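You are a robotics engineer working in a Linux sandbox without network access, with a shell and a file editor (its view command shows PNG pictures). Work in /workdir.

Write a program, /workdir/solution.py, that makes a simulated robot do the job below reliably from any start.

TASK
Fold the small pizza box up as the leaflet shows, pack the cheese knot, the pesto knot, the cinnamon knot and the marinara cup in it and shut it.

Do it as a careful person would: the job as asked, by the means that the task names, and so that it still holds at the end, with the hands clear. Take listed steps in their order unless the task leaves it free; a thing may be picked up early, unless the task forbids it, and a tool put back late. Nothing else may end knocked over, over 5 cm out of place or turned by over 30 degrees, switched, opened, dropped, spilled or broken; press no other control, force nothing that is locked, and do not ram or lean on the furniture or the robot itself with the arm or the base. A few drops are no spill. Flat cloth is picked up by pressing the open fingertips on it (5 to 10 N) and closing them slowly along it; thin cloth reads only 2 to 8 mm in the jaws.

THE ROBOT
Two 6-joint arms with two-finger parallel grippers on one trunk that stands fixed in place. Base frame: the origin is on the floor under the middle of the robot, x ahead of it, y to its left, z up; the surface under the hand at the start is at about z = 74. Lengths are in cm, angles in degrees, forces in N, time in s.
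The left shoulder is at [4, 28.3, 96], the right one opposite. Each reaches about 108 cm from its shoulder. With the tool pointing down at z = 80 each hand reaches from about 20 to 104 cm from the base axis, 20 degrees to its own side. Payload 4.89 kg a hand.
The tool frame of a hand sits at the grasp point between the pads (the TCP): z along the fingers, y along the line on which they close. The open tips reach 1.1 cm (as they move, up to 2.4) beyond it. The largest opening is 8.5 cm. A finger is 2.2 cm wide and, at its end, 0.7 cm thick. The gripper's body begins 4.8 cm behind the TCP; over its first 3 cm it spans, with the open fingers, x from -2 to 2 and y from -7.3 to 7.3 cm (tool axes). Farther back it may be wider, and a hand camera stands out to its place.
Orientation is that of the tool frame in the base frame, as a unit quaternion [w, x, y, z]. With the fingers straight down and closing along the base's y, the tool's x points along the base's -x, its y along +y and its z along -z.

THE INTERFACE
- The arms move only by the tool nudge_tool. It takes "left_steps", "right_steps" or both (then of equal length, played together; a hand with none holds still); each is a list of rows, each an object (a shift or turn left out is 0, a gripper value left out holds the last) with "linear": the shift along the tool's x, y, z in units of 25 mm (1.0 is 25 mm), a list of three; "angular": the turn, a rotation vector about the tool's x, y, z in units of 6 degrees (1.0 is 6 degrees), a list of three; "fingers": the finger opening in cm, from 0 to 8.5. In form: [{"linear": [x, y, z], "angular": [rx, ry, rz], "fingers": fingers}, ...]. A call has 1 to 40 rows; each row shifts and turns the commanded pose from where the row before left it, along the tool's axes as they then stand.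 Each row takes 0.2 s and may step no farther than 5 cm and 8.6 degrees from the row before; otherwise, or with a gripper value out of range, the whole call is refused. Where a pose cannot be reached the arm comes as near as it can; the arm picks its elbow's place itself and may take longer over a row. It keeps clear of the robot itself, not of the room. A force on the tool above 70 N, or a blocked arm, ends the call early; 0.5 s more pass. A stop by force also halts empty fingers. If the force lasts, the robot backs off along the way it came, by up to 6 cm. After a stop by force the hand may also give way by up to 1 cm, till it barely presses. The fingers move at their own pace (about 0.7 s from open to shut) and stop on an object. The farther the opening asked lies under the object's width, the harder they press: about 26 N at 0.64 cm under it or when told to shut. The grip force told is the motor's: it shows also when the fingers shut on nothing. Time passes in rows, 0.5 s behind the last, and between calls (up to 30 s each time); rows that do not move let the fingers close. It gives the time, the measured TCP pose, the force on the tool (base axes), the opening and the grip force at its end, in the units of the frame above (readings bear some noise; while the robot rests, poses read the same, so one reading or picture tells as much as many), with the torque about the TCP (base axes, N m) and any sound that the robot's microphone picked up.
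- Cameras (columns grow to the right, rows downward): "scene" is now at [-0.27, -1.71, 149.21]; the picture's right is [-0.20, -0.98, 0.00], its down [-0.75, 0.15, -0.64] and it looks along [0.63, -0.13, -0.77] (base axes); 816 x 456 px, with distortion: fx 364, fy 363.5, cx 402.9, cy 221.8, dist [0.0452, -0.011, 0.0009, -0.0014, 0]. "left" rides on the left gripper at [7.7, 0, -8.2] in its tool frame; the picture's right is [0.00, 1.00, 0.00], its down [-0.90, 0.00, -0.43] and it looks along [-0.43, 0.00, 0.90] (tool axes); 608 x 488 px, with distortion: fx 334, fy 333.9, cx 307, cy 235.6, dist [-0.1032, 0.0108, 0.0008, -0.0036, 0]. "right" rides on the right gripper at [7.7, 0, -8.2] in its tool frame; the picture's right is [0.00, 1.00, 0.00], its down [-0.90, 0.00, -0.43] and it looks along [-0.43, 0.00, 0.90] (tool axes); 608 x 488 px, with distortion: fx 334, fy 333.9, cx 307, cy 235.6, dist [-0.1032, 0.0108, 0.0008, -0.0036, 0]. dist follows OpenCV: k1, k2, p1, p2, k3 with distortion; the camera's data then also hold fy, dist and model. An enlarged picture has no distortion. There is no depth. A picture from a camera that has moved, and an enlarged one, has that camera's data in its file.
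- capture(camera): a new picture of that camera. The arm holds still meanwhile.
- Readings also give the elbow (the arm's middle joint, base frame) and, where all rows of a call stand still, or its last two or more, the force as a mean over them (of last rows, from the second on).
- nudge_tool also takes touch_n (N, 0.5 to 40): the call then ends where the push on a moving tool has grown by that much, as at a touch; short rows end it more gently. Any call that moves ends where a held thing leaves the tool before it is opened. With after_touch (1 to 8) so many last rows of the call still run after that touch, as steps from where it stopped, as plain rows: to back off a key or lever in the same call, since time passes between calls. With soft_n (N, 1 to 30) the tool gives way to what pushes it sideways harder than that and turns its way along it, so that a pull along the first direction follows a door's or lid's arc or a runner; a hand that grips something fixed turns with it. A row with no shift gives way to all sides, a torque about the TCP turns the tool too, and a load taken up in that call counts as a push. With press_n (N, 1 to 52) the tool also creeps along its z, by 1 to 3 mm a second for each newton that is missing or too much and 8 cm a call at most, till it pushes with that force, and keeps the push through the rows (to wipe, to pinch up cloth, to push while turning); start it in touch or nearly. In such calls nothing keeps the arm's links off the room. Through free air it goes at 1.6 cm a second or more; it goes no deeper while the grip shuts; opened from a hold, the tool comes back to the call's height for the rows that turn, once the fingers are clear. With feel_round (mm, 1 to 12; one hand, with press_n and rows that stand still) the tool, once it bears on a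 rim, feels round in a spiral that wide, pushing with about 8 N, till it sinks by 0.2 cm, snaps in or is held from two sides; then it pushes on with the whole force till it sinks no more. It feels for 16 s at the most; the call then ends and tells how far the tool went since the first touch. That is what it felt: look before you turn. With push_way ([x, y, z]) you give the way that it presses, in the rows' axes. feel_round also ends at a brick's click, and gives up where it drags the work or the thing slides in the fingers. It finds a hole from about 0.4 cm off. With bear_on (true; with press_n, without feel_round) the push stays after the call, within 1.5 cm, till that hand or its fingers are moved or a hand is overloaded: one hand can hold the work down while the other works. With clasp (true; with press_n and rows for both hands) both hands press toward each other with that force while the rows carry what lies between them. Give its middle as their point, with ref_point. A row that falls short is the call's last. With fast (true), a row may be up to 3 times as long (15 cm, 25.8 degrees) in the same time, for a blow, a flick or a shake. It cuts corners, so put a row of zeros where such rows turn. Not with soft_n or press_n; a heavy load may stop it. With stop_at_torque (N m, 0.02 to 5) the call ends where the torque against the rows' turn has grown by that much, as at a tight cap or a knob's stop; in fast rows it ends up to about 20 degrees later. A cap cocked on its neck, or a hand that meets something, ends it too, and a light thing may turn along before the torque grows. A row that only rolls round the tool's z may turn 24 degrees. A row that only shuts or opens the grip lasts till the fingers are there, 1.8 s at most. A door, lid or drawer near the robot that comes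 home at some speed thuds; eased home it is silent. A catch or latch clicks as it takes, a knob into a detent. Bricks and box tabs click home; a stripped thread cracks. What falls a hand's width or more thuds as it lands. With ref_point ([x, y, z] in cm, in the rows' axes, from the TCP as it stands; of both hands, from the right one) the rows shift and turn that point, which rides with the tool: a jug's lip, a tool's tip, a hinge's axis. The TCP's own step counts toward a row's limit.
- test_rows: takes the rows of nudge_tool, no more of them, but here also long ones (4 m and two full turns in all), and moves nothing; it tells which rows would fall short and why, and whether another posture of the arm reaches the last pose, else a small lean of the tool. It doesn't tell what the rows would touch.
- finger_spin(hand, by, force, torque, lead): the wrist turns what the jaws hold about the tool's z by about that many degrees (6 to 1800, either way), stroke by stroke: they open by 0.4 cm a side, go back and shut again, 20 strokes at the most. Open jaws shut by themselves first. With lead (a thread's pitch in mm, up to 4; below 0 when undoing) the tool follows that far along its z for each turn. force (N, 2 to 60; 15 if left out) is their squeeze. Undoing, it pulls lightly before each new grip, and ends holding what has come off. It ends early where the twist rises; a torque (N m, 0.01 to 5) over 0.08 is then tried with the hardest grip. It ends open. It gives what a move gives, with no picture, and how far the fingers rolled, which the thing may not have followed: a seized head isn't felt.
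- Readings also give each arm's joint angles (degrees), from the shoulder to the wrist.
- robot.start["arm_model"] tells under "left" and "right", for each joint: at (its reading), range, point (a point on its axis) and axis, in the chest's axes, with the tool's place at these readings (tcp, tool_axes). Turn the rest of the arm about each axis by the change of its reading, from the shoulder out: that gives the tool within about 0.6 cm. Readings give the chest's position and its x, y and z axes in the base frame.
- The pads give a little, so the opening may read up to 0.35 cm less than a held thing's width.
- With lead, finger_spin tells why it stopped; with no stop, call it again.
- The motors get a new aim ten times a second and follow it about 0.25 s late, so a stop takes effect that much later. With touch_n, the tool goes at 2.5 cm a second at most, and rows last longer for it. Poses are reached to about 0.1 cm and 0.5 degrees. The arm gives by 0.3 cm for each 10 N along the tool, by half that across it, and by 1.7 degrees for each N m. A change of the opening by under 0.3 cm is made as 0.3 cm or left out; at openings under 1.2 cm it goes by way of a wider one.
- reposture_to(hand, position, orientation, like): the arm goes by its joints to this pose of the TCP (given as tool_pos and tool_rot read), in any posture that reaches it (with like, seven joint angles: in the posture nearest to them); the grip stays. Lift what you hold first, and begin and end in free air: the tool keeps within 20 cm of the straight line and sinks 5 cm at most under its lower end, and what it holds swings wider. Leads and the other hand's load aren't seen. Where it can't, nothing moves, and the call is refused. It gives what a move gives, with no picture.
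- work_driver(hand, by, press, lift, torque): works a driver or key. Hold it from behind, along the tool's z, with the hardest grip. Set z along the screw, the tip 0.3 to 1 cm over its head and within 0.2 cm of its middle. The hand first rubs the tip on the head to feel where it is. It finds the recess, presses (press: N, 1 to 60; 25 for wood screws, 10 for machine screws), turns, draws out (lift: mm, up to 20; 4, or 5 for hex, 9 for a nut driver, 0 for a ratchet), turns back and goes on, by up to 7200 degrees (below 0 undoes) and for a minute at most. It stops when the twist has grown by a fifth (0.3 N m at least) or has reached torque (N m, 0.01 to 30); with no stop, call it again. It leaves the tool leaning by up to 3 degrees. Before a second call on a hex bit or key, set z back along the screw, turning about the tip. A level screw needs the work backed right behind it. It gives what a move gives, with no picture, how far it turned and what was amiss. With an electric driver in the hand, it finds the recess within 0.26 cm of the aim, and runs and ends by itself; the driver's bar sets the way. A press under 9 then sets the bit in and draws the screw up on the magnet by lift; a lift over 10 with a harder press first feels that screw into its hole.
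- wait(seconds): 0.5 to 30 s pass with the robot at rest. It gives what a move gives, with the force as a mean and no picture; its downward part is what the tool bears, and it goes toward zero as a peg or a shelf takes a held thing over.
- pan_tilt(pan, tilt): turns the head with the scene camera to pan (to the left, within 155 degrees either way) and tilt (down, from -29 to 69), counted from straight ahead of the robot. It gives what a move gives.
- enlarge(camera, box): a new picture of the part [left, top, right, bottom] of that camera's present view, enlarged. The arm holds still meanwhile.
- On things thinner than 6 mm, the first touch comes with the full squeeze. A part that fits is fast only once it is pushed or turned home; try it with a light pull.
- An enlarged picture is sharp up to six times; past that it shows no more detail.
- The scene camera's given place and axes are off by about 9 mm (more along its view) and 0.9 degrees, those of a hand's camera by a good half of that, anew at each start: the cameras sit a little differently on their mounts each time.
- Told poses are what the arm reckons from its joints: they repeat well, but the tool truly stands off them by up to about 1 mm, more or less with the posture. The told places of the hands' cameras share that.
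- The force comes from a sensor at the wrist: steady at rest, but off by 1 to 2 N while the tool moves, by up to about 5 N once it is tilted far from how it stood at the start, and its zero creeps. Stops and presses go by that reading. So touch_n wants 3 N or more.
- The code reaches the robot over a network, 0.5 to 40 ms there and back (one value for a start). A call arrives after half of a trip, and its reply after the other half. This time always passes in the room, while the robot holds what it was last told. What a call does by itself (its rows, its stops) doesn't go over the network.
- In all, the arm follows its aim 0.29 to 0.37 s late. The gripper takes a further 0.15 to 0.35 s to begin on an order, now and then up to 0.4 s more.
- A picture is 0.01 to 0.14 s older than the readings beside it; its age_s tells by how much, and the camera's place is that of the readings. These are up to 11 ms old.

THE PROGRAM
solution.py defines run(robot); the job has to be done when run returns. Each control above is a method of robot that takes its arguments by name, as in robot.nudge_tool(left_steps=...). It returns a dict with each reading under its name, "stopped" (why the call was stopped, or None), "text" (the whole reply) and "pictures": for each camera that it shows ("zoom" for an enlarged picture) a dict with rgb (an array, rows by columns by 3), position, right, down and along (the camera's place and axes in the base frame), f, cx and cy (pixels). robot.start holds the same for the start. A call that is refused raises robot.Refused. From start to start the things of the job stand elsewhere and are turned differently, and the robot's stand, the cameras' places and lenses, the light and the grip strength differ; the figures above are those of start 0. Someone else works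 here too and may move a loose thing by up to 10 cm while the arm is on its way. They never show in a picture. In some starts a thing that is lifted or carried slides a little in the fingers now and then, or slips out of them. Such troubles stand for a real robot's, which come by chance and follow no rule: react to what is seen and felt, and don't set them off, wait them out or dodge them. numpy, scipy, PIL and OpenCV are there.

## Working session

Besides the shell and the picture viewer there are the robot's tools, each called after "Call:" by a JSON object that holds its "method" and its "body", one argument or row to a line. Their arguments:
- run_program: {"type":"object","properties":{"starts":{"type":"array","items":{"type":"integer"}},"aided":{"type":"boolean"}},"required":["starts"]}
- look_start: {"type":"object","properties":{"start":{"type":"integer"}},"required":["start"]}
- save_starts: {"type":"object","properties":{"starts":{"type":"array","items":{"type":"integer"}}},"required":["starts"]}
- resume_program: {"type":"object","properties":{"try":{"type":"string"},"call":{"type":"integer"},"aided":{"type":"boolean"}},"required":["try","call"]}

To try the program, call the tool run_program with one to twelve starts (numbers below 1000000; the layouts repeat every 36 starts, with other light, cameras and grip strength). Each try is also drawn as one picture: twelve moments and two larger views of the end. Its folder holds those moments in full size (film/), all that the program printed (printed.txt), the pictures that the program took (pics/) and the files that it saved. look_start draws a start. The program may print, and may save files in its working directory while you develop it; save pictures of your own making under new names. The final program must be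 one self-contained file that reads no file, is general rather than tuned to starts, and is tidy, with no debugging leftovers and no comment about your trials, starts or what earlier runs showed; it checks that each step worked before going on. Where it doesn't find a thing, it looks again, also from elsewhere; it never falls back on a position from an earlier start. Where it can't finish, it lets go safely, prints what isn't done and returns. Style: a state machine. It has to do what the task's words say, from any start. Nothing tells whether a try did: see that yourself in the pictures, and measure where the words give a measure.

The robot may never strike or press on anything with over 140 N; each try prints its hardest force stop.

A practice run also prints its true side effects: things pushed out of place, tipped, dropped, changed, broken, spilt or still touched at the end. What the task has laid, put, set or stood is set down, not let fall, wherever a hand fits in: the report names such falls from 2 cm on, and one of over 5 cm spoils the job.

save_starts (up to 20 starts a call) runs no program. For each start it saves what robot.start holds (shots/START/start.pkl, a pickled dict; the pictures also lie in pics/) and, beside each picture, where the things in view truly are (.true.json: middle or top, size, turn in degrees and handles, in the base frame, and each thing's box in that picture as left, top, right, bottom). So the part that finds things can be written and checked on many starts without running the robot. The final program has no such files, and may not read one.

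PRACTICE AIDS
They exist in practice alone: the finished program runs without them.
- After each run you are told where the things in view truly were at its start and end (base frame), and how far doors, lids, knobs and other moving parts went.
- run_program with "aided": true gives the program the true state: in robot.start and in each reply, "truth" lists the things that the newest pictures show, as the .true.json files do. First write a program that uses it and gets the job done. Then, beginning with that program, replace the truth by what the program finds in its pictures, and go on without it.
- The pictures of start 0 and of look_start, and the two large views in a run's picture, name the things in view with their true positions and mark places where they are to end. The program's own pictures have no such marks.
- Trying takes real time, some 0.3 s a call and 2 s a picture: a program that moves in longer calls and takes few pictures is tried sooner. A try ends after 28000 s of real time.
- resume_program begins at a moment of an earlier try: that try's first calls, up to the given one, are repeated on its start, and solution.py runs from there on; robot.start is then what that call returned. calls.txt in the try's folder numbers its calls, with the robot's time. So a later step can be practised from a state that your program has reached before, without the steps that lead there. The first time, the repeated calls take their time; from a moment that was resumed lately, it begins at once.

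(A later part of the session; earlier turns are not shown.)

```bash
cd /workdir && ls -la . src dev && wc -l src/* dev/*.py && cat src/a_base.py src/b_arm.py
```

```text
.:
total 68
drwxr-xr-x  9 agent agent  4096 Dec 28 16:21 .
drwxr-xr-x 22 root  root   4096 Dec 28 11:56 ..
drwxr-xr-x  2 agent agent  4096 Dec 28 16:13 __pycache__
drwxr-xr-x  2 agent agent  4096 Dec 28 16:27 dev
drwxr-xr-x  2 agent agent  4096 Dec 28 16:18 pics
drwxr-xr-x 51 agent agent  4096 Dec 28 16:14 runs
drwxr-xr-x 38 agent agent  4096 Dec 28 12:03 shots
-rw-r--r--  1 agent agent   890 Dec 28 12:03 show_true.py
-rw-r--r--  1 agent agent 26536 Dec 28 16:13 solution.py
drwxr-xr-x  2 agent agent  4096 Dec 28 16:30 src
drwxr-xr-x  3 agent agent  4096 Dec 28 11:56 start0

dev:
total 128
drwxr-xr-x 2 agent agent  4096 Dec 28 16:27 .
drwxr-xr-x 9 agent agent  4096 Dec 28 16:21 ..
-rw-r--r-- 1 agent agent  1254 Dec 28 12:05 e1.py
-rw-r--r-- 1 agent agent  2185 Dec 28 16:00 e10.py
-rw-r--r-- 1 agent agent  3045 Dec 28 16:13 e11.py
-rw-r--r-- 1 agent agent  1194 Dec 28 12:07 e2.py
-rw-r--r-- 1 agent agent  1231 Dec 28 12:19 e3.py
-rw-r--r-- 1 agent agent   467 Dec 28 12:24 e4.py
-rw-r--r-- 1 agent agent  1605 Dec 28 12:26 e5.py
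-rw-r--r-- 1 agent agent  1129 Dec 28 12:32 e6.py
-rw-r--r-- 1 agent agent   308 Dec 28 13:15 e7.py
-rw-r--r-- 1 agent agent   402 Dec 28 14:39 e8.py
-rw-r--r-- 1 agent agent   100 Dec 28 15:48 e9.py
-rw-r--r-- 1 agent agent  2930 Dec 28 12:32 kin.py
-rwxr-xr-x 1 agent agent   561 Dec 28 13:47 last.sh
-rw-r--r-- 1 agent agent  1031 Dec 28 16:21 ld.py
-rw-r--r-- 1 agent agent  3406 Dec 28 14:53 lib.py
-rw-r--r-- 1 agent agent     0 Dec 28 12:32 log.txt
-rw-r--r-- 1 agent agent   399 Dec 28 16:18 m1.py
-rw-r--r-- 1 agent agent  1565 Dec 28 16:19 m2.py
-rwxr-xr-x 1 agent agent   104 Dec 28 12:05 mk.sh
-rw-r--r-- 1 agent agent 17155 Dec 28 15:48 plan.py
-rw-r--r-- 1 agent agent   981 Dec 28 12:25 rect.py
-rw-r--r-- 1 agent agent  1973 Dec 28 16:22 t1.py
-rw-r--r-- 1 agent agent  1109 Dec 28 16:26 t2.py
-rw-r--r-- 1 agent agent  1473 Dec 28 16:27 t3.py
-rw-r--r-- 1 agent agent   675 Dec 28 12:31 tk.py
-rw-r--r-- 1 agent agent   949 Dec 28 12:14 tv.py
-rw-r--r-- 1 agent agent  1297 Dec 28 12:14 vis.py

src:
total 64
drwxr-xr-x 2 agent agent  4096 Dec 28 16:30 .
drwxr-xr-x 9 agent agent  4096 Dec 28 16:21 ..
-rw-r--r-- 1 agent agent  6345 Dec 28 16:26 a_base.py
-rw-r--r-- 1 agent agent  4484 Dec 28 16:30 b_arm.py
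-rw-r--r-- 1 agent agent 10197 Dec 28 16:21 c_see.py
-rw-r--r-- 1 agent agent  8025 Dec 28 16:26 d_room.py
-rw-r--r-- 1 agent agent 17429 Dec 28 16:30 e_plan.py
  174 src/a_base.py
   89 src/b_arm.py
  195 src/c_see.py
  158 src/d_room.py
  347 src/e_plan.py
   28 dev/e1.py
   38 dev/e10.py
   45 dev/e11.py
   24 dev/e2.py
   23 dev/e3.py
   13 dev/e4.py
   32 dev/e5.py
   22 dev/e6.py
    7 dev/e7.py
    8 dev/e8.py
    4 dev/e9.py
   54 dev/kin.py
   18 dev/ld.py
   66 dev/lib.py
   12 dev/m1.py
   21 dev/m2.py
  301 dev/plan.py
   20 dev/rect.py
   24 dev/t1.py
   16 dev/t2.py
   19 dev/t3.py
    7 dev/tk.py
   17 dev/tv.py
   26 dev/vis.py
 1808 total
"""Fold a small pizza box, pack three knots and a sauce cup into it and shut it.

Lengths are in cm, angles in degrees, forces in N. The box frame has its origin on the table
under the middle of the box's base, x towards its right side, y towards its lid and z up.
"""
import re
from collections import Counter, namedtuple
from functools import partial

import cv2
import numpy as np
from scipy import ndimage, sparse
from scipy.sparse.csgraph import dijkstra
from scipy.spatial.transform import Rotation

A = np.array
X, Y, UP = np.eye(3)
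TABLE = 74.0
HANDS = ('left', 'right')
OTHER = {'left': 'right', 'right': 'left'}


class Trouble(Exception):
    """A step did not work out as it should."""


# ---------------------------------------------------------------------------------- geometry

def sin(degrees):
    return np.sin(np.radians(degrees))


def cos(degrees):
    return np.cos(np.radians(degrees))


def dot(a, b):
    return (a * b).sum(-1)


def norm(v):
    return np.linalg.norm(v, axis=-1)


def unit(v):
    return v / (norm(v)[..., None] + 1e-12)


def wrap(degrees):
    return (degrees + 180) % 360 - 180


def heading(degrees):
    return A([cos(degrees), sin(degrees), 0.0])


def azimuth(v):
    return np.degrees(np.arctan2(v[1], v[0]))


def rot(axis, degrees):
    x, y, z = axis
    cross = A([[0, -z, y], [z, 0, -x], [-y, x, 0]])
    return np.eye(3) + sin(degrees) * cross + (1 - cos(degrees)) * cross @ cross


def angle_between(R0, R1):
    return np.degrees(np.arccos(np.clip((np.trace(R0.T @ R1) - 1) / 2, -1, 1)))


def down(yaw, lean=0, toward=0):
    """Tool pointing down with its x along `yaw`, its body leaning to the azimuth `toward`."""
    return rot(heading(toward + 90), lean) @ rot(UP, yaw) @ np.diag([1.0, -1, -1])


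# --------------------------------------------------------------------------------- the blank

CARD = 0.3
Panel = namedtuple('Panel', 'parent hinge out outline')


def cut_blank():
    """The panels as they lie flat: parent, a point on the crease, outward azimuth, outline."""
    def band(y0, half0, y1, half1):
        return [(-half0, y0), (half0, y0), (half1, y1), (-half1, y1)]

    panels = {
        'base': (None, (0, 0), 0, band(-9.65, 9.15, 9.65, 9.15)),
        'front wall': ('base', (0, -9.65), -90, band(-9.65, 9.15, -14.7, 9.15)),
        'wall top': ('front wall', (0, -14.7), -90, band(-14.7, 8.8, -15.45, 8.8)),
        'inner wall': ('wall top', (0, -15.45), -90, band(-15.45, 8.8, -20.15, 8.6)),
        'back wall': ('base', (0, 9.65), 90, band(9.65, 9.0, 14.75, 9.0)),
        'lid': ('back wall', (0, 14.75), 90, band(14.75, 8.65, 33.1, 8.65)),
        'flap': ('lid', (0, 33.1), 90, band(33.1, 8.2, 37.35, 7.05)),
    }
    side = A([(9.15, -9.35), (14.25, -9.35), (14.25, 9.35), (9.15, 9.35)])
    ear = A([(9.35, 9.35), (14.05, 9.35), (14.05, 13.15), (13.1, 15.18), (9.35, 15.18)])
    wing = A([(8.65, 15.3), (10.3, 16.2), (12, 18.2), (13, 20.2), (13, 30.85), (8.65, 32.4)])
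    for hand, sx in (('right', 1), ('left', -1)):
        panels[f'{hand} side'] = ('base', (9.15 * sx, 0), 90 - 90 * sx, side * (sx, 1))
        panels[f'{hand} wing'] = ('lid', (8.65 * sx, 25.5), 90 - 90 * sx, wing * (sx, 1))
        for end, sy in (('front', -1), ('back', 1)):
            panels[f'{hand} {end} ear'] = (f'{hand} side', (11.7 * sx, 9.35 * sy), 90 * sy,
                                           ear * (sx, sy))
    blank = {}
    for name, (parent, hinge, out, outline) in panels.items():
        outline = A(outline, float)
        if cv2.contourArea(outline.astype(np.float32), oriented=True) < 0:
            outline = outline[::-1]
        blank[name] = Panel(parent, A([*hinge, CARD / 2]), out,
                            np.c_[outline, np.full(len(outline), CARD / 2)])
    return blank


BLANK = cut_blank()


class Box:
    """Where the box lies and how far each of its panels is folded."""

    def __init__(self, pose=(0, 0, 0), folds=()):
        self.pose = A(pose, float)
        self.folds = {**dict.fromkeys(BLANK, 0.0), **dict(folds)}
        self.origin = A([pose[0], pose[1], TABLE])
        self.axes = rot(UP, pose[2])
        self.frames = {}
        for name, panel in BLANK.items():
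            R, t = self.frames[panel.parent] if panel.parent else (self.axes, self.origin)
            bend = rot(heading(panel.out - 90), self.folds[name])
            self.frames[name] = R @ bend, t + R @ (panel.hinge - bend @ panel.hinge)

    def at(self, pose):
        return Box(pose, self.folds)

    def folded(self, folds):
        return Box(self.pose, {**self.folds, **folds})

    def world(self, points):
        return self.origin + A(points, float) @ self.axes.T

    def local(self, points):
        return (points - self.origin) @ self.axes

    def corners(self, name):
        R, t = self.frames[name]
        return BLANK[name].outline @ R.T + t

    def distance(self, points):
        """From points to the nearest panel that stands off the table."""
        nearest = np.full(points.shape[:-1], 99.0)
        for name, (R, t) in self.frames.items():
            if self.corners(name)[:, 2].max() > TABLE + 1:
                outline, flat = BLANK[name].outline, (points - t) @ R
                gap = norm(flat - np.clip(flat, outline.min(0), outline.max(0))) - CARD / 2
                nearest = np.minimum(nearest, gap)
        return nearest

    def outline(self):
        """Points along the edges of all panels, in the box frame."""
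        rings = [self.corners(name) for name in BLANK]
        return self.local(np.concatenate([ring + (np.roll(ring, 1, 0) - ring) * k / 4
                                          for ring in rings for k in range(4)]))

    def pierced(self, eye, points):
        """For each panel, at what share of the way from the eye to each point the ray meets it."""
        shares = []
        for name, (R, t) in self.frames.items():
            outline = BLANK[name].outline
            start, ray = (eye - t) @ R, (points - eye) @ R
            share = (CARD / 2 - start[2]) / np.where(abs(ray[:, 2]) < 1e-6, 1e-6, ray[:, 2])
            outward = np.cross(np.roll(outline, -1, 0) - outline, UP)
            inside = ((start + ray * share[:, None]) @ outward.T < dot(outline, outward)).all(1)
            shares.append(np.where(inside & (share > 0), share, np.inf))
        return A(shares)


# ---------------------------------------------------------------------------------- the arms

TIP = 2.37
HAND_BALLS = A([
    [0, 0, 1.3, 1.1], [0, 0, -0.6, 1.3], [0, 1.2, -2.8, 1.7], [0, -1.2, -2.8, 1.7],
    [0, 3, -5.2, 2], [0, -3, -5.2, 2], [0, 4.3, -7.2, 2.1], [0, -4.3, -7.2, 2.1],
    [0, 0, -8.5, 3.8], [0, 0, -12, 4.3], [8.2, 0, -9.2, 2.2], [5.5, 0, -11, 1.5],
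    [-5, 0, -11, 2.2], [0, 0, -16.5, 4.2], [0, 0, -20.5, 4.2], [0, 0, -24, 4.8], [0, 0, -27, 4.5]])
SPREAD = A([0.5, -0.5, 0.42, -0.42, 0.28, -0.28, 0.15, -0.15] + [0] * 9)
RADII = np.r_[HAND_BALLS[:, 3], 4.5, 4.5, 4.5, 4.3, 4.5, 4.5, 4.2, 4.2, 4.4, 4.8, 5.5, 6.5,
              6.5, 6.5, 5.5, 5.5, 5.5, 5.5, 7]


def tip_length(opening):
    """How far the fingertips reach beyond the TCP."""
    return float(np.interp(opening, [2, 3.5, 5, 6.5, 7.5, 8.5], [TIP, 2.28, 2.08, 1.72, 1.42, 1.05]))


def hand_balls(p, R, opening=0):
    centres = HAND_BALLS[:, :3] + np.outer(SPREAD * opening, Y)
    return p[..., None, :] + centres @ np.swapaxes(R, -1, -2)


def ball_gap(a, b, some=slice(None)):
    """The gap between two arms, each given as its row of balls, of which `some` are looked at."""
    a, b = a[..., some, :], b[..., some, :]
    square = dot(a, a)[..., :, None] + dot(b, b)[..., None, :] - 2 * a @ np.swapaxes(b, -1, -2)
    return (np.sqrt(np.maximum(square, 0)) - RADII[some, None] - RADII[some]).min((-1, -2))


class Arm:
    """Closed-form kinematics of one arm with its elbow up, and its shape as a row of balls."""
    UPPER, FORE, OFFSET, LINK, TOOL = 42.5, 39.2, 13.4, 10.0, 24.2
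    LIMITS = A([[-170, 170], [-95, 112], [2, 164], [-66, 273], [20, 160], [-175, 175]])

    def __init__(self, hand):
        self.side = 1 if hand == 'left' else -1
        self.base = A([6.0, 42 * self.side, 96])

    def plane(self, q1):
        c, s = np.cos(q1), np.sin(q1)
        return np.stack([c, -self.side * s, 0 * c], -1), np.stack([-s, -self.side * c, 0 * c], -1)

    def solve(self, p, R):
        """Joint angles for tool poses, and how much slack each leaves (below 0: out of reach)."""
        z = R[..., 2]
        wrist = p - self.TOOL * z - self.base
        radius = np.maximum(norm(wrist[..., :2]), self.OFFSET + 1e-3)
        q1 = np.arctan2(-self.side * wrist[..., 1], wrist[..., 0]) - np.arcsin(self.OFFSET / radius)
        u, v = self.plane(q1)
        pitch = np.arctan2(dot(z, u), -z[..., 2])
        q5 = np.arccos(np.clip(dot(z, v), -1, 1))
        out = dot(wrist, u) - self.LINK * np.cos(pitch)
        up = wrist[..., 2] - self.LINK * np.sin(pitch)
        span = np.hypot(out, up)
        q3 = np.arccos(np.clip((span ** 2 - self.UPPER ** 2 - self.FORE ** 2)
                               / (2 * self.UPPER * self.FORE), -1, 1))
        q2 = np.arctan2(out, up) - np.arctan2(self.FORE * np.sin(q3),
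                                              self.UPPER + self.FORE * np.cos(q3))
        w = u * np.cos(pitch)[..., None] + UP * np.sin(pitch)[..., None]
        q6 = np.arctan2(-self.side * dot(R[..., 1], w), -dot(R[..., 0], w))
        q = np.degrees(np.stack([q1, q2, q3, pitch + q2 + q3, q5, q6], -1))
        within = np.minimum(q - self.LIMITS[:, 0], self.LIMITS[:, 1] - q).min(-1)
        reach = np.minimum(self.UPPER + self.FORE - span, radius - 24)
        return q, np.where(reach < 0, reach, np.minimum(reach, within / 3))

    def chain(self, q):
        q1, q2, q3, q4, q5, q6 = np.moveaxis(np.radians(q)[..., None], -2, 0)
        u, v = self.plane(q1[..., 0])
        elbow = self.base + self.UPPER * (u * np.sin(q2) + UP * np.cos(q2))
        fore = elbow + self.FORE * (u * np.sin(q2 + q3) + UP * np.cos(q2 + q3))
        pitch = q4 - q2 - q3
        w = u * np.cos(pitch) + UP * np.sin(pitch)
        z = (u * np.sin(pitch) - UP * np.cos(pitch)) * np.sin(q5) + v * np.cos(q5)
        x = -w * np.cos(q6) + np.cross(z, w) * np.sin(q6) * self.side
        wrist = fore + self.OFFSET * v + self.LINK * w
        links = [wrist - k * w for k in (5, 10, 13)] + [fore + k * v for k in (6.5, 0, -2)]
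        links += [fore + (elbow - fore) * k / 6 for k in range(1, 7)] + [elbow + 7 * v]
        links += [elbow + 13.8 * v + (self.base - elbow) * k / 5 for k in range(6)]
        return wrist + self.TOOL * z, np.stack([x, np.cross(z, x), z], -1), np.stack(links, -2)

    def balls(self, q, opening=0):
        p, R, links = self.chain(q)
        return np.concatenate([hand_balls(p, R, opening), links], -2)


ARMS = {hand: Arm(hand) for hand in HANDS}
```

```bash
cd /workdir && cat src/c_see.py src/d_room.py
```

```text
# ------------------------------------------------------------------------------------ seeing

GRID_LOW, GRID_SIZE, CELL = A([0.0, -140.0]), (290, 460), 0.5
GRID = GRID_LOW + CELL * np.moveaxis(np.indices(GRID_SIZE), 0, -1)


class Camera:
    """What is known of one hand camera: how it sits off its told place, and its colours."""

    def __init__(self):
        self.offset = np.zeros(6)
        self.card = A([0.18, -0.34])
        self.table = A([0.0, -0.02])


class View:
    """One picture of a hand camera; colours are kept as log(R/G), log(B/G) and log brightness."""

    def __init__(self, picture, camera, obstructions=()):
        self.camera = camera
        self.told = A(picture['position'], float)
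        self.told_axes = A([picture[k] for k in ('right', 'down', 'along')], float).T
        self.focal = A([picture['f'], picture.get('fy', picture['f'])])
        self.middle = A([picture['cx'], picture['cy']])
        self.dist = picture.get('dist', np.zeros(5))
        rgb = np.log(cv2.GaussianBlur(picture['rgb'].astype(np.float32), (0, 0), 0.9) + 3)
        self.colour = np.dstack([rgb[..., 0] - rgb[..., 1], rgb[..., 2] - rgb[..., 1], rgb.mean(2)])
        top = rgb.max(2)
        dark = (top < np.percentile(top, 80) - 0.85) & (norm(self.colour[..., :2]) < 0.3)
        hidden = cv2.morphologyEx(dark.astype(np.uint8), cv2.MORPH_OPEN, np.ones((7, 7)))
        for centre, radius in obstructions:
            depth = (centre - self.told) @ self.told_axes[:, 2]
            if depth > max(radius, 0.6 * norm(centre - self.told)):
                size = radius * self.focal[0] * norm(centre - self.told) / depth ** 2
                cv2.circle(hidden, [int(k) for k in self.project(centre)], int(size), 1, -1)
        self.seen = 1 - cv2.dilate(hidden, np.ones((7, 7))).astype(np.float32)

    @property
    def eye(self):
        return self.told + self.told_axes @ self.camera.offset[:3]

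    def project(self, points, offset=None):
        offset = self.camera.offset if offset is None else offset
        p = (points - self.told) @ self.told_axes - offset[:3]
        p = p - np.cross(np.radians(offset[3:]), p)
        depth = np.maximum(p[..., 2], 1e-3)
        x, y = p[..., 0] / depth, p[..., 1] / depth
        r2 = np.minimum(x * x + y * y, 2.2)
        k1, k2, p1, p2, k3 = self.dist
        gain = 1 + r2 * (k1 + r2 * (k2 + r2 * k3))
        xy = np.stack([x * gain + (2 * p1 * x * y + p2 * (r2 + 2 * x * x)) * (r2 < 2.2),
                       y * gain + (2 * p2 * x * y + p1 * (r2 + 2 * y * y)) * (r2 < 2.2)], -1)
        return self.middle + self.focal * np.clip(xy, -9, 9)

    @staticmethod
    def read(image, pixels):
        flat = pixels.astype(np.float32).reshape(-1, pixels.shape[-2], 2)
        return cv2.remap(image, flat, None, cv2.INTER_LINEAR).reshape(pixels.shape[:-1] + image.shape[2:])

    def from_above(self, image, height=0.0):
        """An image of this view laid on the map's grid, at a height over the table."""
        return self.read(image, self.project(np.dstack([GRID, np.full(GRID_SIZE, TABLE + height)])))

    def card(self):
        """How much each pixel looks like card, from 0 to 1."""
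        off = (self.colour[..., :2] - self.camera.card) / (0.17, 0.2)
        return np.exp(-dot(off, off) ** 1.5 * 0.7).astype(np.float32)


def edge_samples(spacing=0.6):
    """Points along the outline of every flat panel: panel number, point, way along the edge."""
    rows = []
    for number, panel in enumerate(BLANK.values()):
        for a, b in zip(panel.outline, np.roll(panel.outline, -1, 0)):
            count = int(norm(b - a) / spacing)
            rows += [[number, *(a + (b - a) * (k + 0.5) / count), *unit(b - a)] for k in range(count)]
    rows = A(rows)
    return rows[:, 0].astype(int), rows[:, 1:4], rows[:, 4:]


EDGE_PANEL, EDGE_POINT, EDGE_WAY = edge_samples()


class Edges:
    """The edges of the box as one view should show them."""

    def __init__(self, box, view):
        R = A([frame[0] for frame in box.frames.values()])[EDGE_PANEL]
        self.panel, self.flat = EDGE_PANEL, EDGE_POINT
        points, way = self.points(box), np.einsum('nij,nj->ni', R, EDGE_WAY)
        outward = unit(np.cross(way, points - view.eye))
        outward *= np.sign(dot(outward, np.cross(way, R[..., 2])))[:, None]
        self.flat = EDGE_POINT + np.outer(np.sign(dot(outward, R[..., 2])), UP * CARD / 2)
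        points = self.points(box)
        pixels = view.project(points)
        own = np.arange(len(BLANK))[:, None] == EDGE_PANEL
        front = np.where(own, np.inf, box.pierced(view.eye, points - 0.1 * outward)).min(0)
        keep = (front > 1 - 0.5 / norm(points - view.eye)) & (view.read(view.seen, pixels) > 0.99)
        tangent = unit(view.project(points + 0.2 * way) - pixels)
        normal = tangent[:, ::-1] * (1, -1)
        normal *= np.sign(dot(normal, view.project(points + 0.2 * outward) - pixels))[:, None]
        behind = np.minimum(box.pierced(view.eye, points + 0.25 * outward).min(0),
                            box.pierced(view.eye, points + 0.7 * outward).min(0))
        self.rim = np.isinf(behind)[keep]
        self.panel, self.flat, self.pixels, self.normal = (
            each[keep] for each in (self.panel, self.flat, pixels, normal))

    def points(self, box):
        R, t = (A(each)[self.panel] for each in zip(*box.frames.values()))
        return np.einsum('nij,nj->ni', R, self.flat) + t

    def match(self, view, card, reach):
        """How far out along its normal each rim sample finds the card's rim, and how plainly."""
        steps = np.arange(-reach - 3, reach + 3.1, 0.5)
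        line = self.pixels[:, None] + steps[:, None] * self.normal[:, None]
        cardness, seen = view.read(card, line), view.read(view.seen, line) > 0.99
        fall = (cardness[:, :-12] - cardness[:, 12:]) * seen[:, :-12] * seen[:, 12:]
        colour = view.read(view.colour, line)[..., :2]
        slope = norm(colour[:, 8:-4] - colour[:, 4:-8]) * (fall > 0.35)
        weight = slope * np.exp(-0.5 * (steps[6:-6] / reach) ** 2)
        near = abs(np.arange(slope.shape[1]) - weight.argmax(1)[:, None]) <= 4
        peak = np.maximum(slope - 0.6 * (slope * near).max(1, keepdims=True), 0) * near
        found = self.rim & (peak.sum(1) > 0)
        return peak @ steps[6:-6] / (peak.sum(1) + 1e-9), found


def fit_box(views, box, loose=None, slide=(1.0, 3.0), calibrate=False, reaches=(12, 8, 5, 3, 3)):
    """Fit the box's pose, the `loose` folds and, if asked, the cameras to the rims in the views.

    `loose` and `slide` tell how far off the folds and the pose may be. Gives the box, the share
    of the rim that was found in place, and the uncertainty that is left in each figure.
    """
    loose = loose or {}
    cameras = list({id(view.camera): view.camera for view in views}.values()) * calibrate
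    first = np.concatenate([box.pose, [box.folds[name] for name in loose]] + [np.zeros(6)] * len(cameras))
    spread = np.r_[slide[0], slide[0], slide[1], list(loose.values()), [0.5] * 6 * len(cameras)]
    size = 3 + len(loose)
    state = np.concatenate([first[:size]] + [camera.offset for camera in cameras])
    cards = [view.card() for view in views]

    def build(values):
        return Box(values[:3], {**box.folds, **dict(zip(loose, values[3:size]))})

    for reach in reaches:
        now = build(state)
        nudged = [build(state + 0.01 * step) for step in np.eye(len(state))[:size]]
        slopes, misses, expected = [], [], 0
        for view, card in zip(views, cards):
            edges = Edges(now, view)
            if not edges.rim.any():
                continue
            miss, found = edges.match(view, card, reach)
            moved = [view.project(edges.points(each)) for each in nudged]
            for camera in cameras:
                moved += [view.project(edges.points(now), camera.offset + 0.01 * step)
                          if camera is view.camera else edges.pixels for step in np.eye(6)]
            slopes.append((dot(A(moved) - edges.pixels, edges.normal).T / 0.01)[found])
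            misses.append(miss[found])
            expected += edges.rim.sum()
        if not expected:
            return box, 0.0, spread[:size]
        J, miss, change = np.concatenate(slopes), np.concatenate(misses), np.zeros(len(state))
        for scale in (reach, reach / 2, reach / 3, reach / 3):
            weight = 0.1 / (1 + ((miss - J @ change) / scale) ** 2) ** 2
            normal = J.T @ (J * weight[:, None]) + np.diag(spread ** -2.0)
            change = np.linalg.solve(normal, J.T @ (weight * miss) + (first - state) / spread ** 2)
        state = state + change
        for k, camera in enumerate(cameras):
            camera.offset = state[size + 6 * k:size + 6 * k + 6]
    share = (abs(miss - J @ change) < 2).sum() / max(expected, 25)
    return build(state), share, np.sqrt(np.diag(np.linalg.inv(normal)))[:size]


def search_box(views, box, turn=180, shift=np.inf):
    """Slide and turn the box's silhouette over the views; gives the best pose and its score."""
    seen = sum(view.from_above(view.seen) for view in views)
    card = sum(view.from_above((2 * view.card() - 1) * view.seen) for view in views)
    card = (card / np.maximum(seen, 1)).astype(np.float32)[::2, ::2]
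    eye, cells = views[0].eye, GRID[::2, ::2]
    best = (-np.inf, box)
    for yaw in box.pose[2] + np.arange(-turn, turn, 3.0):
        turned, shape = box.at([*box.pose[:2], yaw]), np.zeros((101, 101), np.uint8)
        for name in BLANK:
            ray = turned.corners(name) - eye
            shadow = (eye + ray * (TABLE - eye[2]) / np.minimum(ray[:, 2:], -5) - turned.origin)[:, 1::-1]
            cv2.fillConvexPoly(shape, np.round((shadow + 50) * 16).astype(np.int32), 1, shift=4)
        kernel = (2.0 * shape - cv2.dilate(shape, np.ones((7, 7)))) / shape.sum()
        score = cv2.filter2D(card, -1, kernel.astype(np.float32), borderType=cv2.BORDER_CONSTANT)
        score[norm(cells - box.pose[:2]) > shift] = -np.inf
        where = np.unravel_index(score.argmax(), score.shape)
        if score[where] > best[0]:
            best = (score[where], turned.at([*cells[where], wrap(yaw)]))
    return best[1], best[0]


# ---------------------------------------------------------------------------------- the table

THINGS = ('cheese knot', 'pesto knot', 'cinnamon knot', 'marinara cup')


def footprint(box, grow=0.0):
    """The map cells under the box."""
    mask = np.zeros(GRID_SIZE, np.uint8)
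    for name in BLANK:
        cells = (box.corners(name)[:, 1::-1] - GRID_LOW[::-1]) / CELL
        cv2.fillConvexPoly(mask, np.round(cells).astype(np.int32), 1)
    return depth_in(mask == 0) <= grow


def depth_in(mask):
    """How far inside the mask each cell lies; below 0 outside it."""
    if mask.all() or not mask.any():
        return np.full(mask.shape, 99.0 if mask.any() else -99.0)
    return CELL * (ndimage.distance_transform_edt(mask) - ndimage.distance_transform_edt(~mask))


def learn_colours(views, box):
    """Take each camera's colours of card and table from the flat blank and its surroundings."""
    on, around = footprint(box, -1.5), footprint(box, 7) & ~footprint(box, 2)
    for camera in {view.camera for view in views}:
        laid = [(view.from_above(view.colour)[..., :2], view.from_above(view.seen) > 0.99)
                for view in views if view.camera is camera]
        card = np.concatenate([colour[on & seen] for colour, seen in laid])
        table = np.concatenate([colour[around & seen] for colour, seen in laid])
        if len(card) > 500:
            camera.card = np.median(card, 0)
            camera.table = camera.card + (-0.18, 0.32)
            grey = table[norm(table - camera.table) < 0.12]
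            if len(grey) > 200:
                camera.table = np.median(grey, 0)


def ground_in(view, blank):
    """Which cells a view shows as bare table top (or mat), as the floor below, and at all."""
    smooth = cv2.GaussianBlur(view.colour, (0, 0), 1.5)
    light = cv2.GaussianBlur(view.colour[..., 2], (0, 0), 0.8)
    rough = view.from_above(cv2.morphologyEx(light, cv2.MORPH_GRADIENT, np.ones((5, 5))))
    tint = view.from_above(smooth)[..., :2] - view.camera.table
    seen = (view.from_above(view.seen) > 0.99) & (norm(GRID - view.eye[:2]) < 1.5 * (view.eye[2] - TABLE))
    grey = seen & (norm(tint) < 0.1) & (tint[..., 0] - tint[..., 1] < 0.085) & (rough < 0.13)
    mat = ndimage.binary_opening(seen & (tint[..., 0] < -0.3), iterations=2)
    known = ndimage.binary_dilation(mat, iterations=3) | blank
    parts, _ = ndimage.label(ndimage.binary_opening(grey | known, iterations=2))
    sizes = np.bincount(parts.ravel())
    joined = np.isin(parts, parts[blank]) | (sizes[parts] * CELL ** 2 > 900)
    floor = seen & (tint[..., 0] > 0.28) & (tint[..., 1] > -0.35) & ~blank
    return joined & (parts > 0) & (grey | mat), floor, seen


def best_rectangle(votes):
    """The turned rectangle on the map that holds the most votes, as a mask."""
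    centre = (np.argwhere(votes > 0).mean(0) * CELL + GRID_LOW)
    steps = np.arange(-120, 120.0)
    plane = np.stack(np.meshgrid(steps, steps, indexing='ij'), -1)

    def best_at(yaw):
        cells = (centre + plane @ rot(UP, yaw)[:2, :2].T - GRID_LOW) / CELL
        turned = View.read(votes, cells[..., ::-1]) - 1e-3
        limits = [[100, 140], [100, 140]]
        for axis in (0, 1, 0, 1, 0, 1):
            total = np.cumsum(turned.take(range(*limits[1 - axis]), 1 - axis).sum(1 - axis))
            end = (total - np.minimum.accumulate(total)).argmax()
            begin = total[:end + 1].argmin()
            limits[axis] = [begin + 1, max(end + 1, begin + 2)]
        return total[end] - total[begin], yaw, limits

    _, yaw, _ = max(best_at(yaw) for yaw in np.arange(0, 90, 3.0))
    _, yaw, limits = max(best_at(yaw + more) for more in np.arange(-2.5, 2.6, 0.5))
    along = (GRID - centre) @ rot(UP, yaw)[:2, :2] - steps[0] + 0.5
    return ((along > A(limits)[:, 0]) & (along < A(limits)[:, 1])).all(-1)


def blobs(likeness, least, most):
    """The middles of the round patches of a map whose area lies between two bounds."""
    parts, count = ndimage.label(ndimage.binary_opening(ndimage.binary_fill_holes(likeness > 0.5)))
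    found = []
    for number, window in enumerate(ndimage.find_objects(parts), 1):
        window = tuple(slice(max(0, each.start - 1), each.stop + 1) for each in window)
        part = parts[window] == number
        weight = np.maximum(likeness[window], ndimage.binary_erosion(part)) * ndimage.binary_dilation(part)
        if least < weight.sum() * CELL ** 2 < most:
            middle = (GRID[window] * weight[..., None]).sum((0, 1)) / weight.sum()
            if norm(GRID[window][part] - middle).max() < 3.4:
                found.append(middle)
    return found


def find_things(view):
    """The knots and cups that a view shows, as (middle, colour) and as middles."""
    colour = cv2.GaussianBlur(view.colour, (0, 0), 0.8) - np.r_[view.camera.table, 0].astype(np.float32)
    seen = ndimage.binary_erosion(view.from_above(view.seen, 2) > 0.99, iterations=5)
    seen &= norm(GRID - view.eye[:2]) < view.eye[2] - TABLE
    low, high = view.from_above(colour, 1.7), view.from_above(colour, 3.05)
    dough = np.clip((-low[..., 1] - 0.42) / 0.12, 0, 1) * (low[..., 0] > -0.1)
    red = np.clip((high[..., 0] + high[..., 1] - 0.06) / 0.1, 0, 1) * (high[..., 0] > 0.1)

    def cell(middle):
        return tuple(np.round((middle - GRID_LOW) / CELL).astype(int))

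    knots = [(middle, np.median(low[norm(GRID - middle) < 1.5], 0))
             for middle in blobs(dough, 8, 24) if seen[cell(middle)]]
    return knots, [middle for middle in blobs(red, 12, 30)
                   if seen[cell(middle)] and red[abs(norm(GRID - middle) - 4.2) < 0.6].mean() < 0.15]


def name_things(knots, cups):
    """Tell apart three knots and a cup that stand together: the reddest, then the brightest."""
    for cup in sorted(cups, key=lambda cup: sum(norm(knot[0] - cup) for knot in knots)):
        near = [knot for knot in knots if norm(knot[0] - cup) < 22]
        if len(near) == 3:
            near.sort(key=lambda knot: knot[1][0])
            pesto, cheese = sorted(near[:2], key=lambda knot: knot[1][2])
            return dict(zip(THINGS, (cheese[0], pesto[0], near[2][0], cup)))
    return None


def tray_under(things):
    """The map cells of the square tray on which the things stand two by two, and its turn."""
    places = A(list(things.values()))
    offsets = (places - places.mean(0)) @ (1, 1j)
    yaw = np.degrees(np.angle((offsets ** 4).sum())) / 4 + 45
    return (abs((GRID - places.mean(0)) @ rot(UP, yaw)[:2, :2]) < 9.7).all(-1), yaw


class Room:
    """The table top and what stands on it, as maps of distances."""
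    TALL, LOW = 28.0, 3.5

    def __init__(self, views, box, tray):
        blank = footprint(box, 1.5)
        bare, floor, seen = np.any([ground_in(view, blank) for view in views], 0)
        top = best_rectangle(np.where(bare & ~floor, 1, -1.0 * (floor & ~bare)).astype(np.float32))
        low = depth_in(tray) > -0.5
        free = ndimage.binary_closing(bare | blank | (depth_in(tray) > -3), iterations=4)
        tall = ndimage.binary_opening(seen & ~free & (depth_in(top) > 2.5), iterations=5)
        self.maps = np.dstack([depth_in(top), -depth_in(tall), -depth_in(low)]).astype(np.float32)

    def lookup(self, points):
        """At each point: how far it is inside the table's edge, from tall things and from the tray."""
        cells = np.round((points[..., :2] - GRID_LOW) / CELL).astype(int)
        cells = np.clip(cells, 0, A(GRID_SIZE) - 1)
        return np.moveaxis(self.maps[cells[..., 0], cells[..., 1]], -1, 0)

    def clearance(self, balls):
        """How far an arm stays off the table and the things on it; the fingers may touch the table."""
        _, tall, low = self.lookup(balls)
        height = balls[..., 2] - TABLE
        gap = np.minimum(*(np.where(height > top, np.hypot(np.maximum(away, 0), height - top), away)
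                           for away, top in ((tall, self.TALL), (low, self.LOW))))
        gap[..., 4:] = np.minimum(gap[..., 4:], height[..., 4:] + 1)
        return (gap - RADII).min(-1)
```

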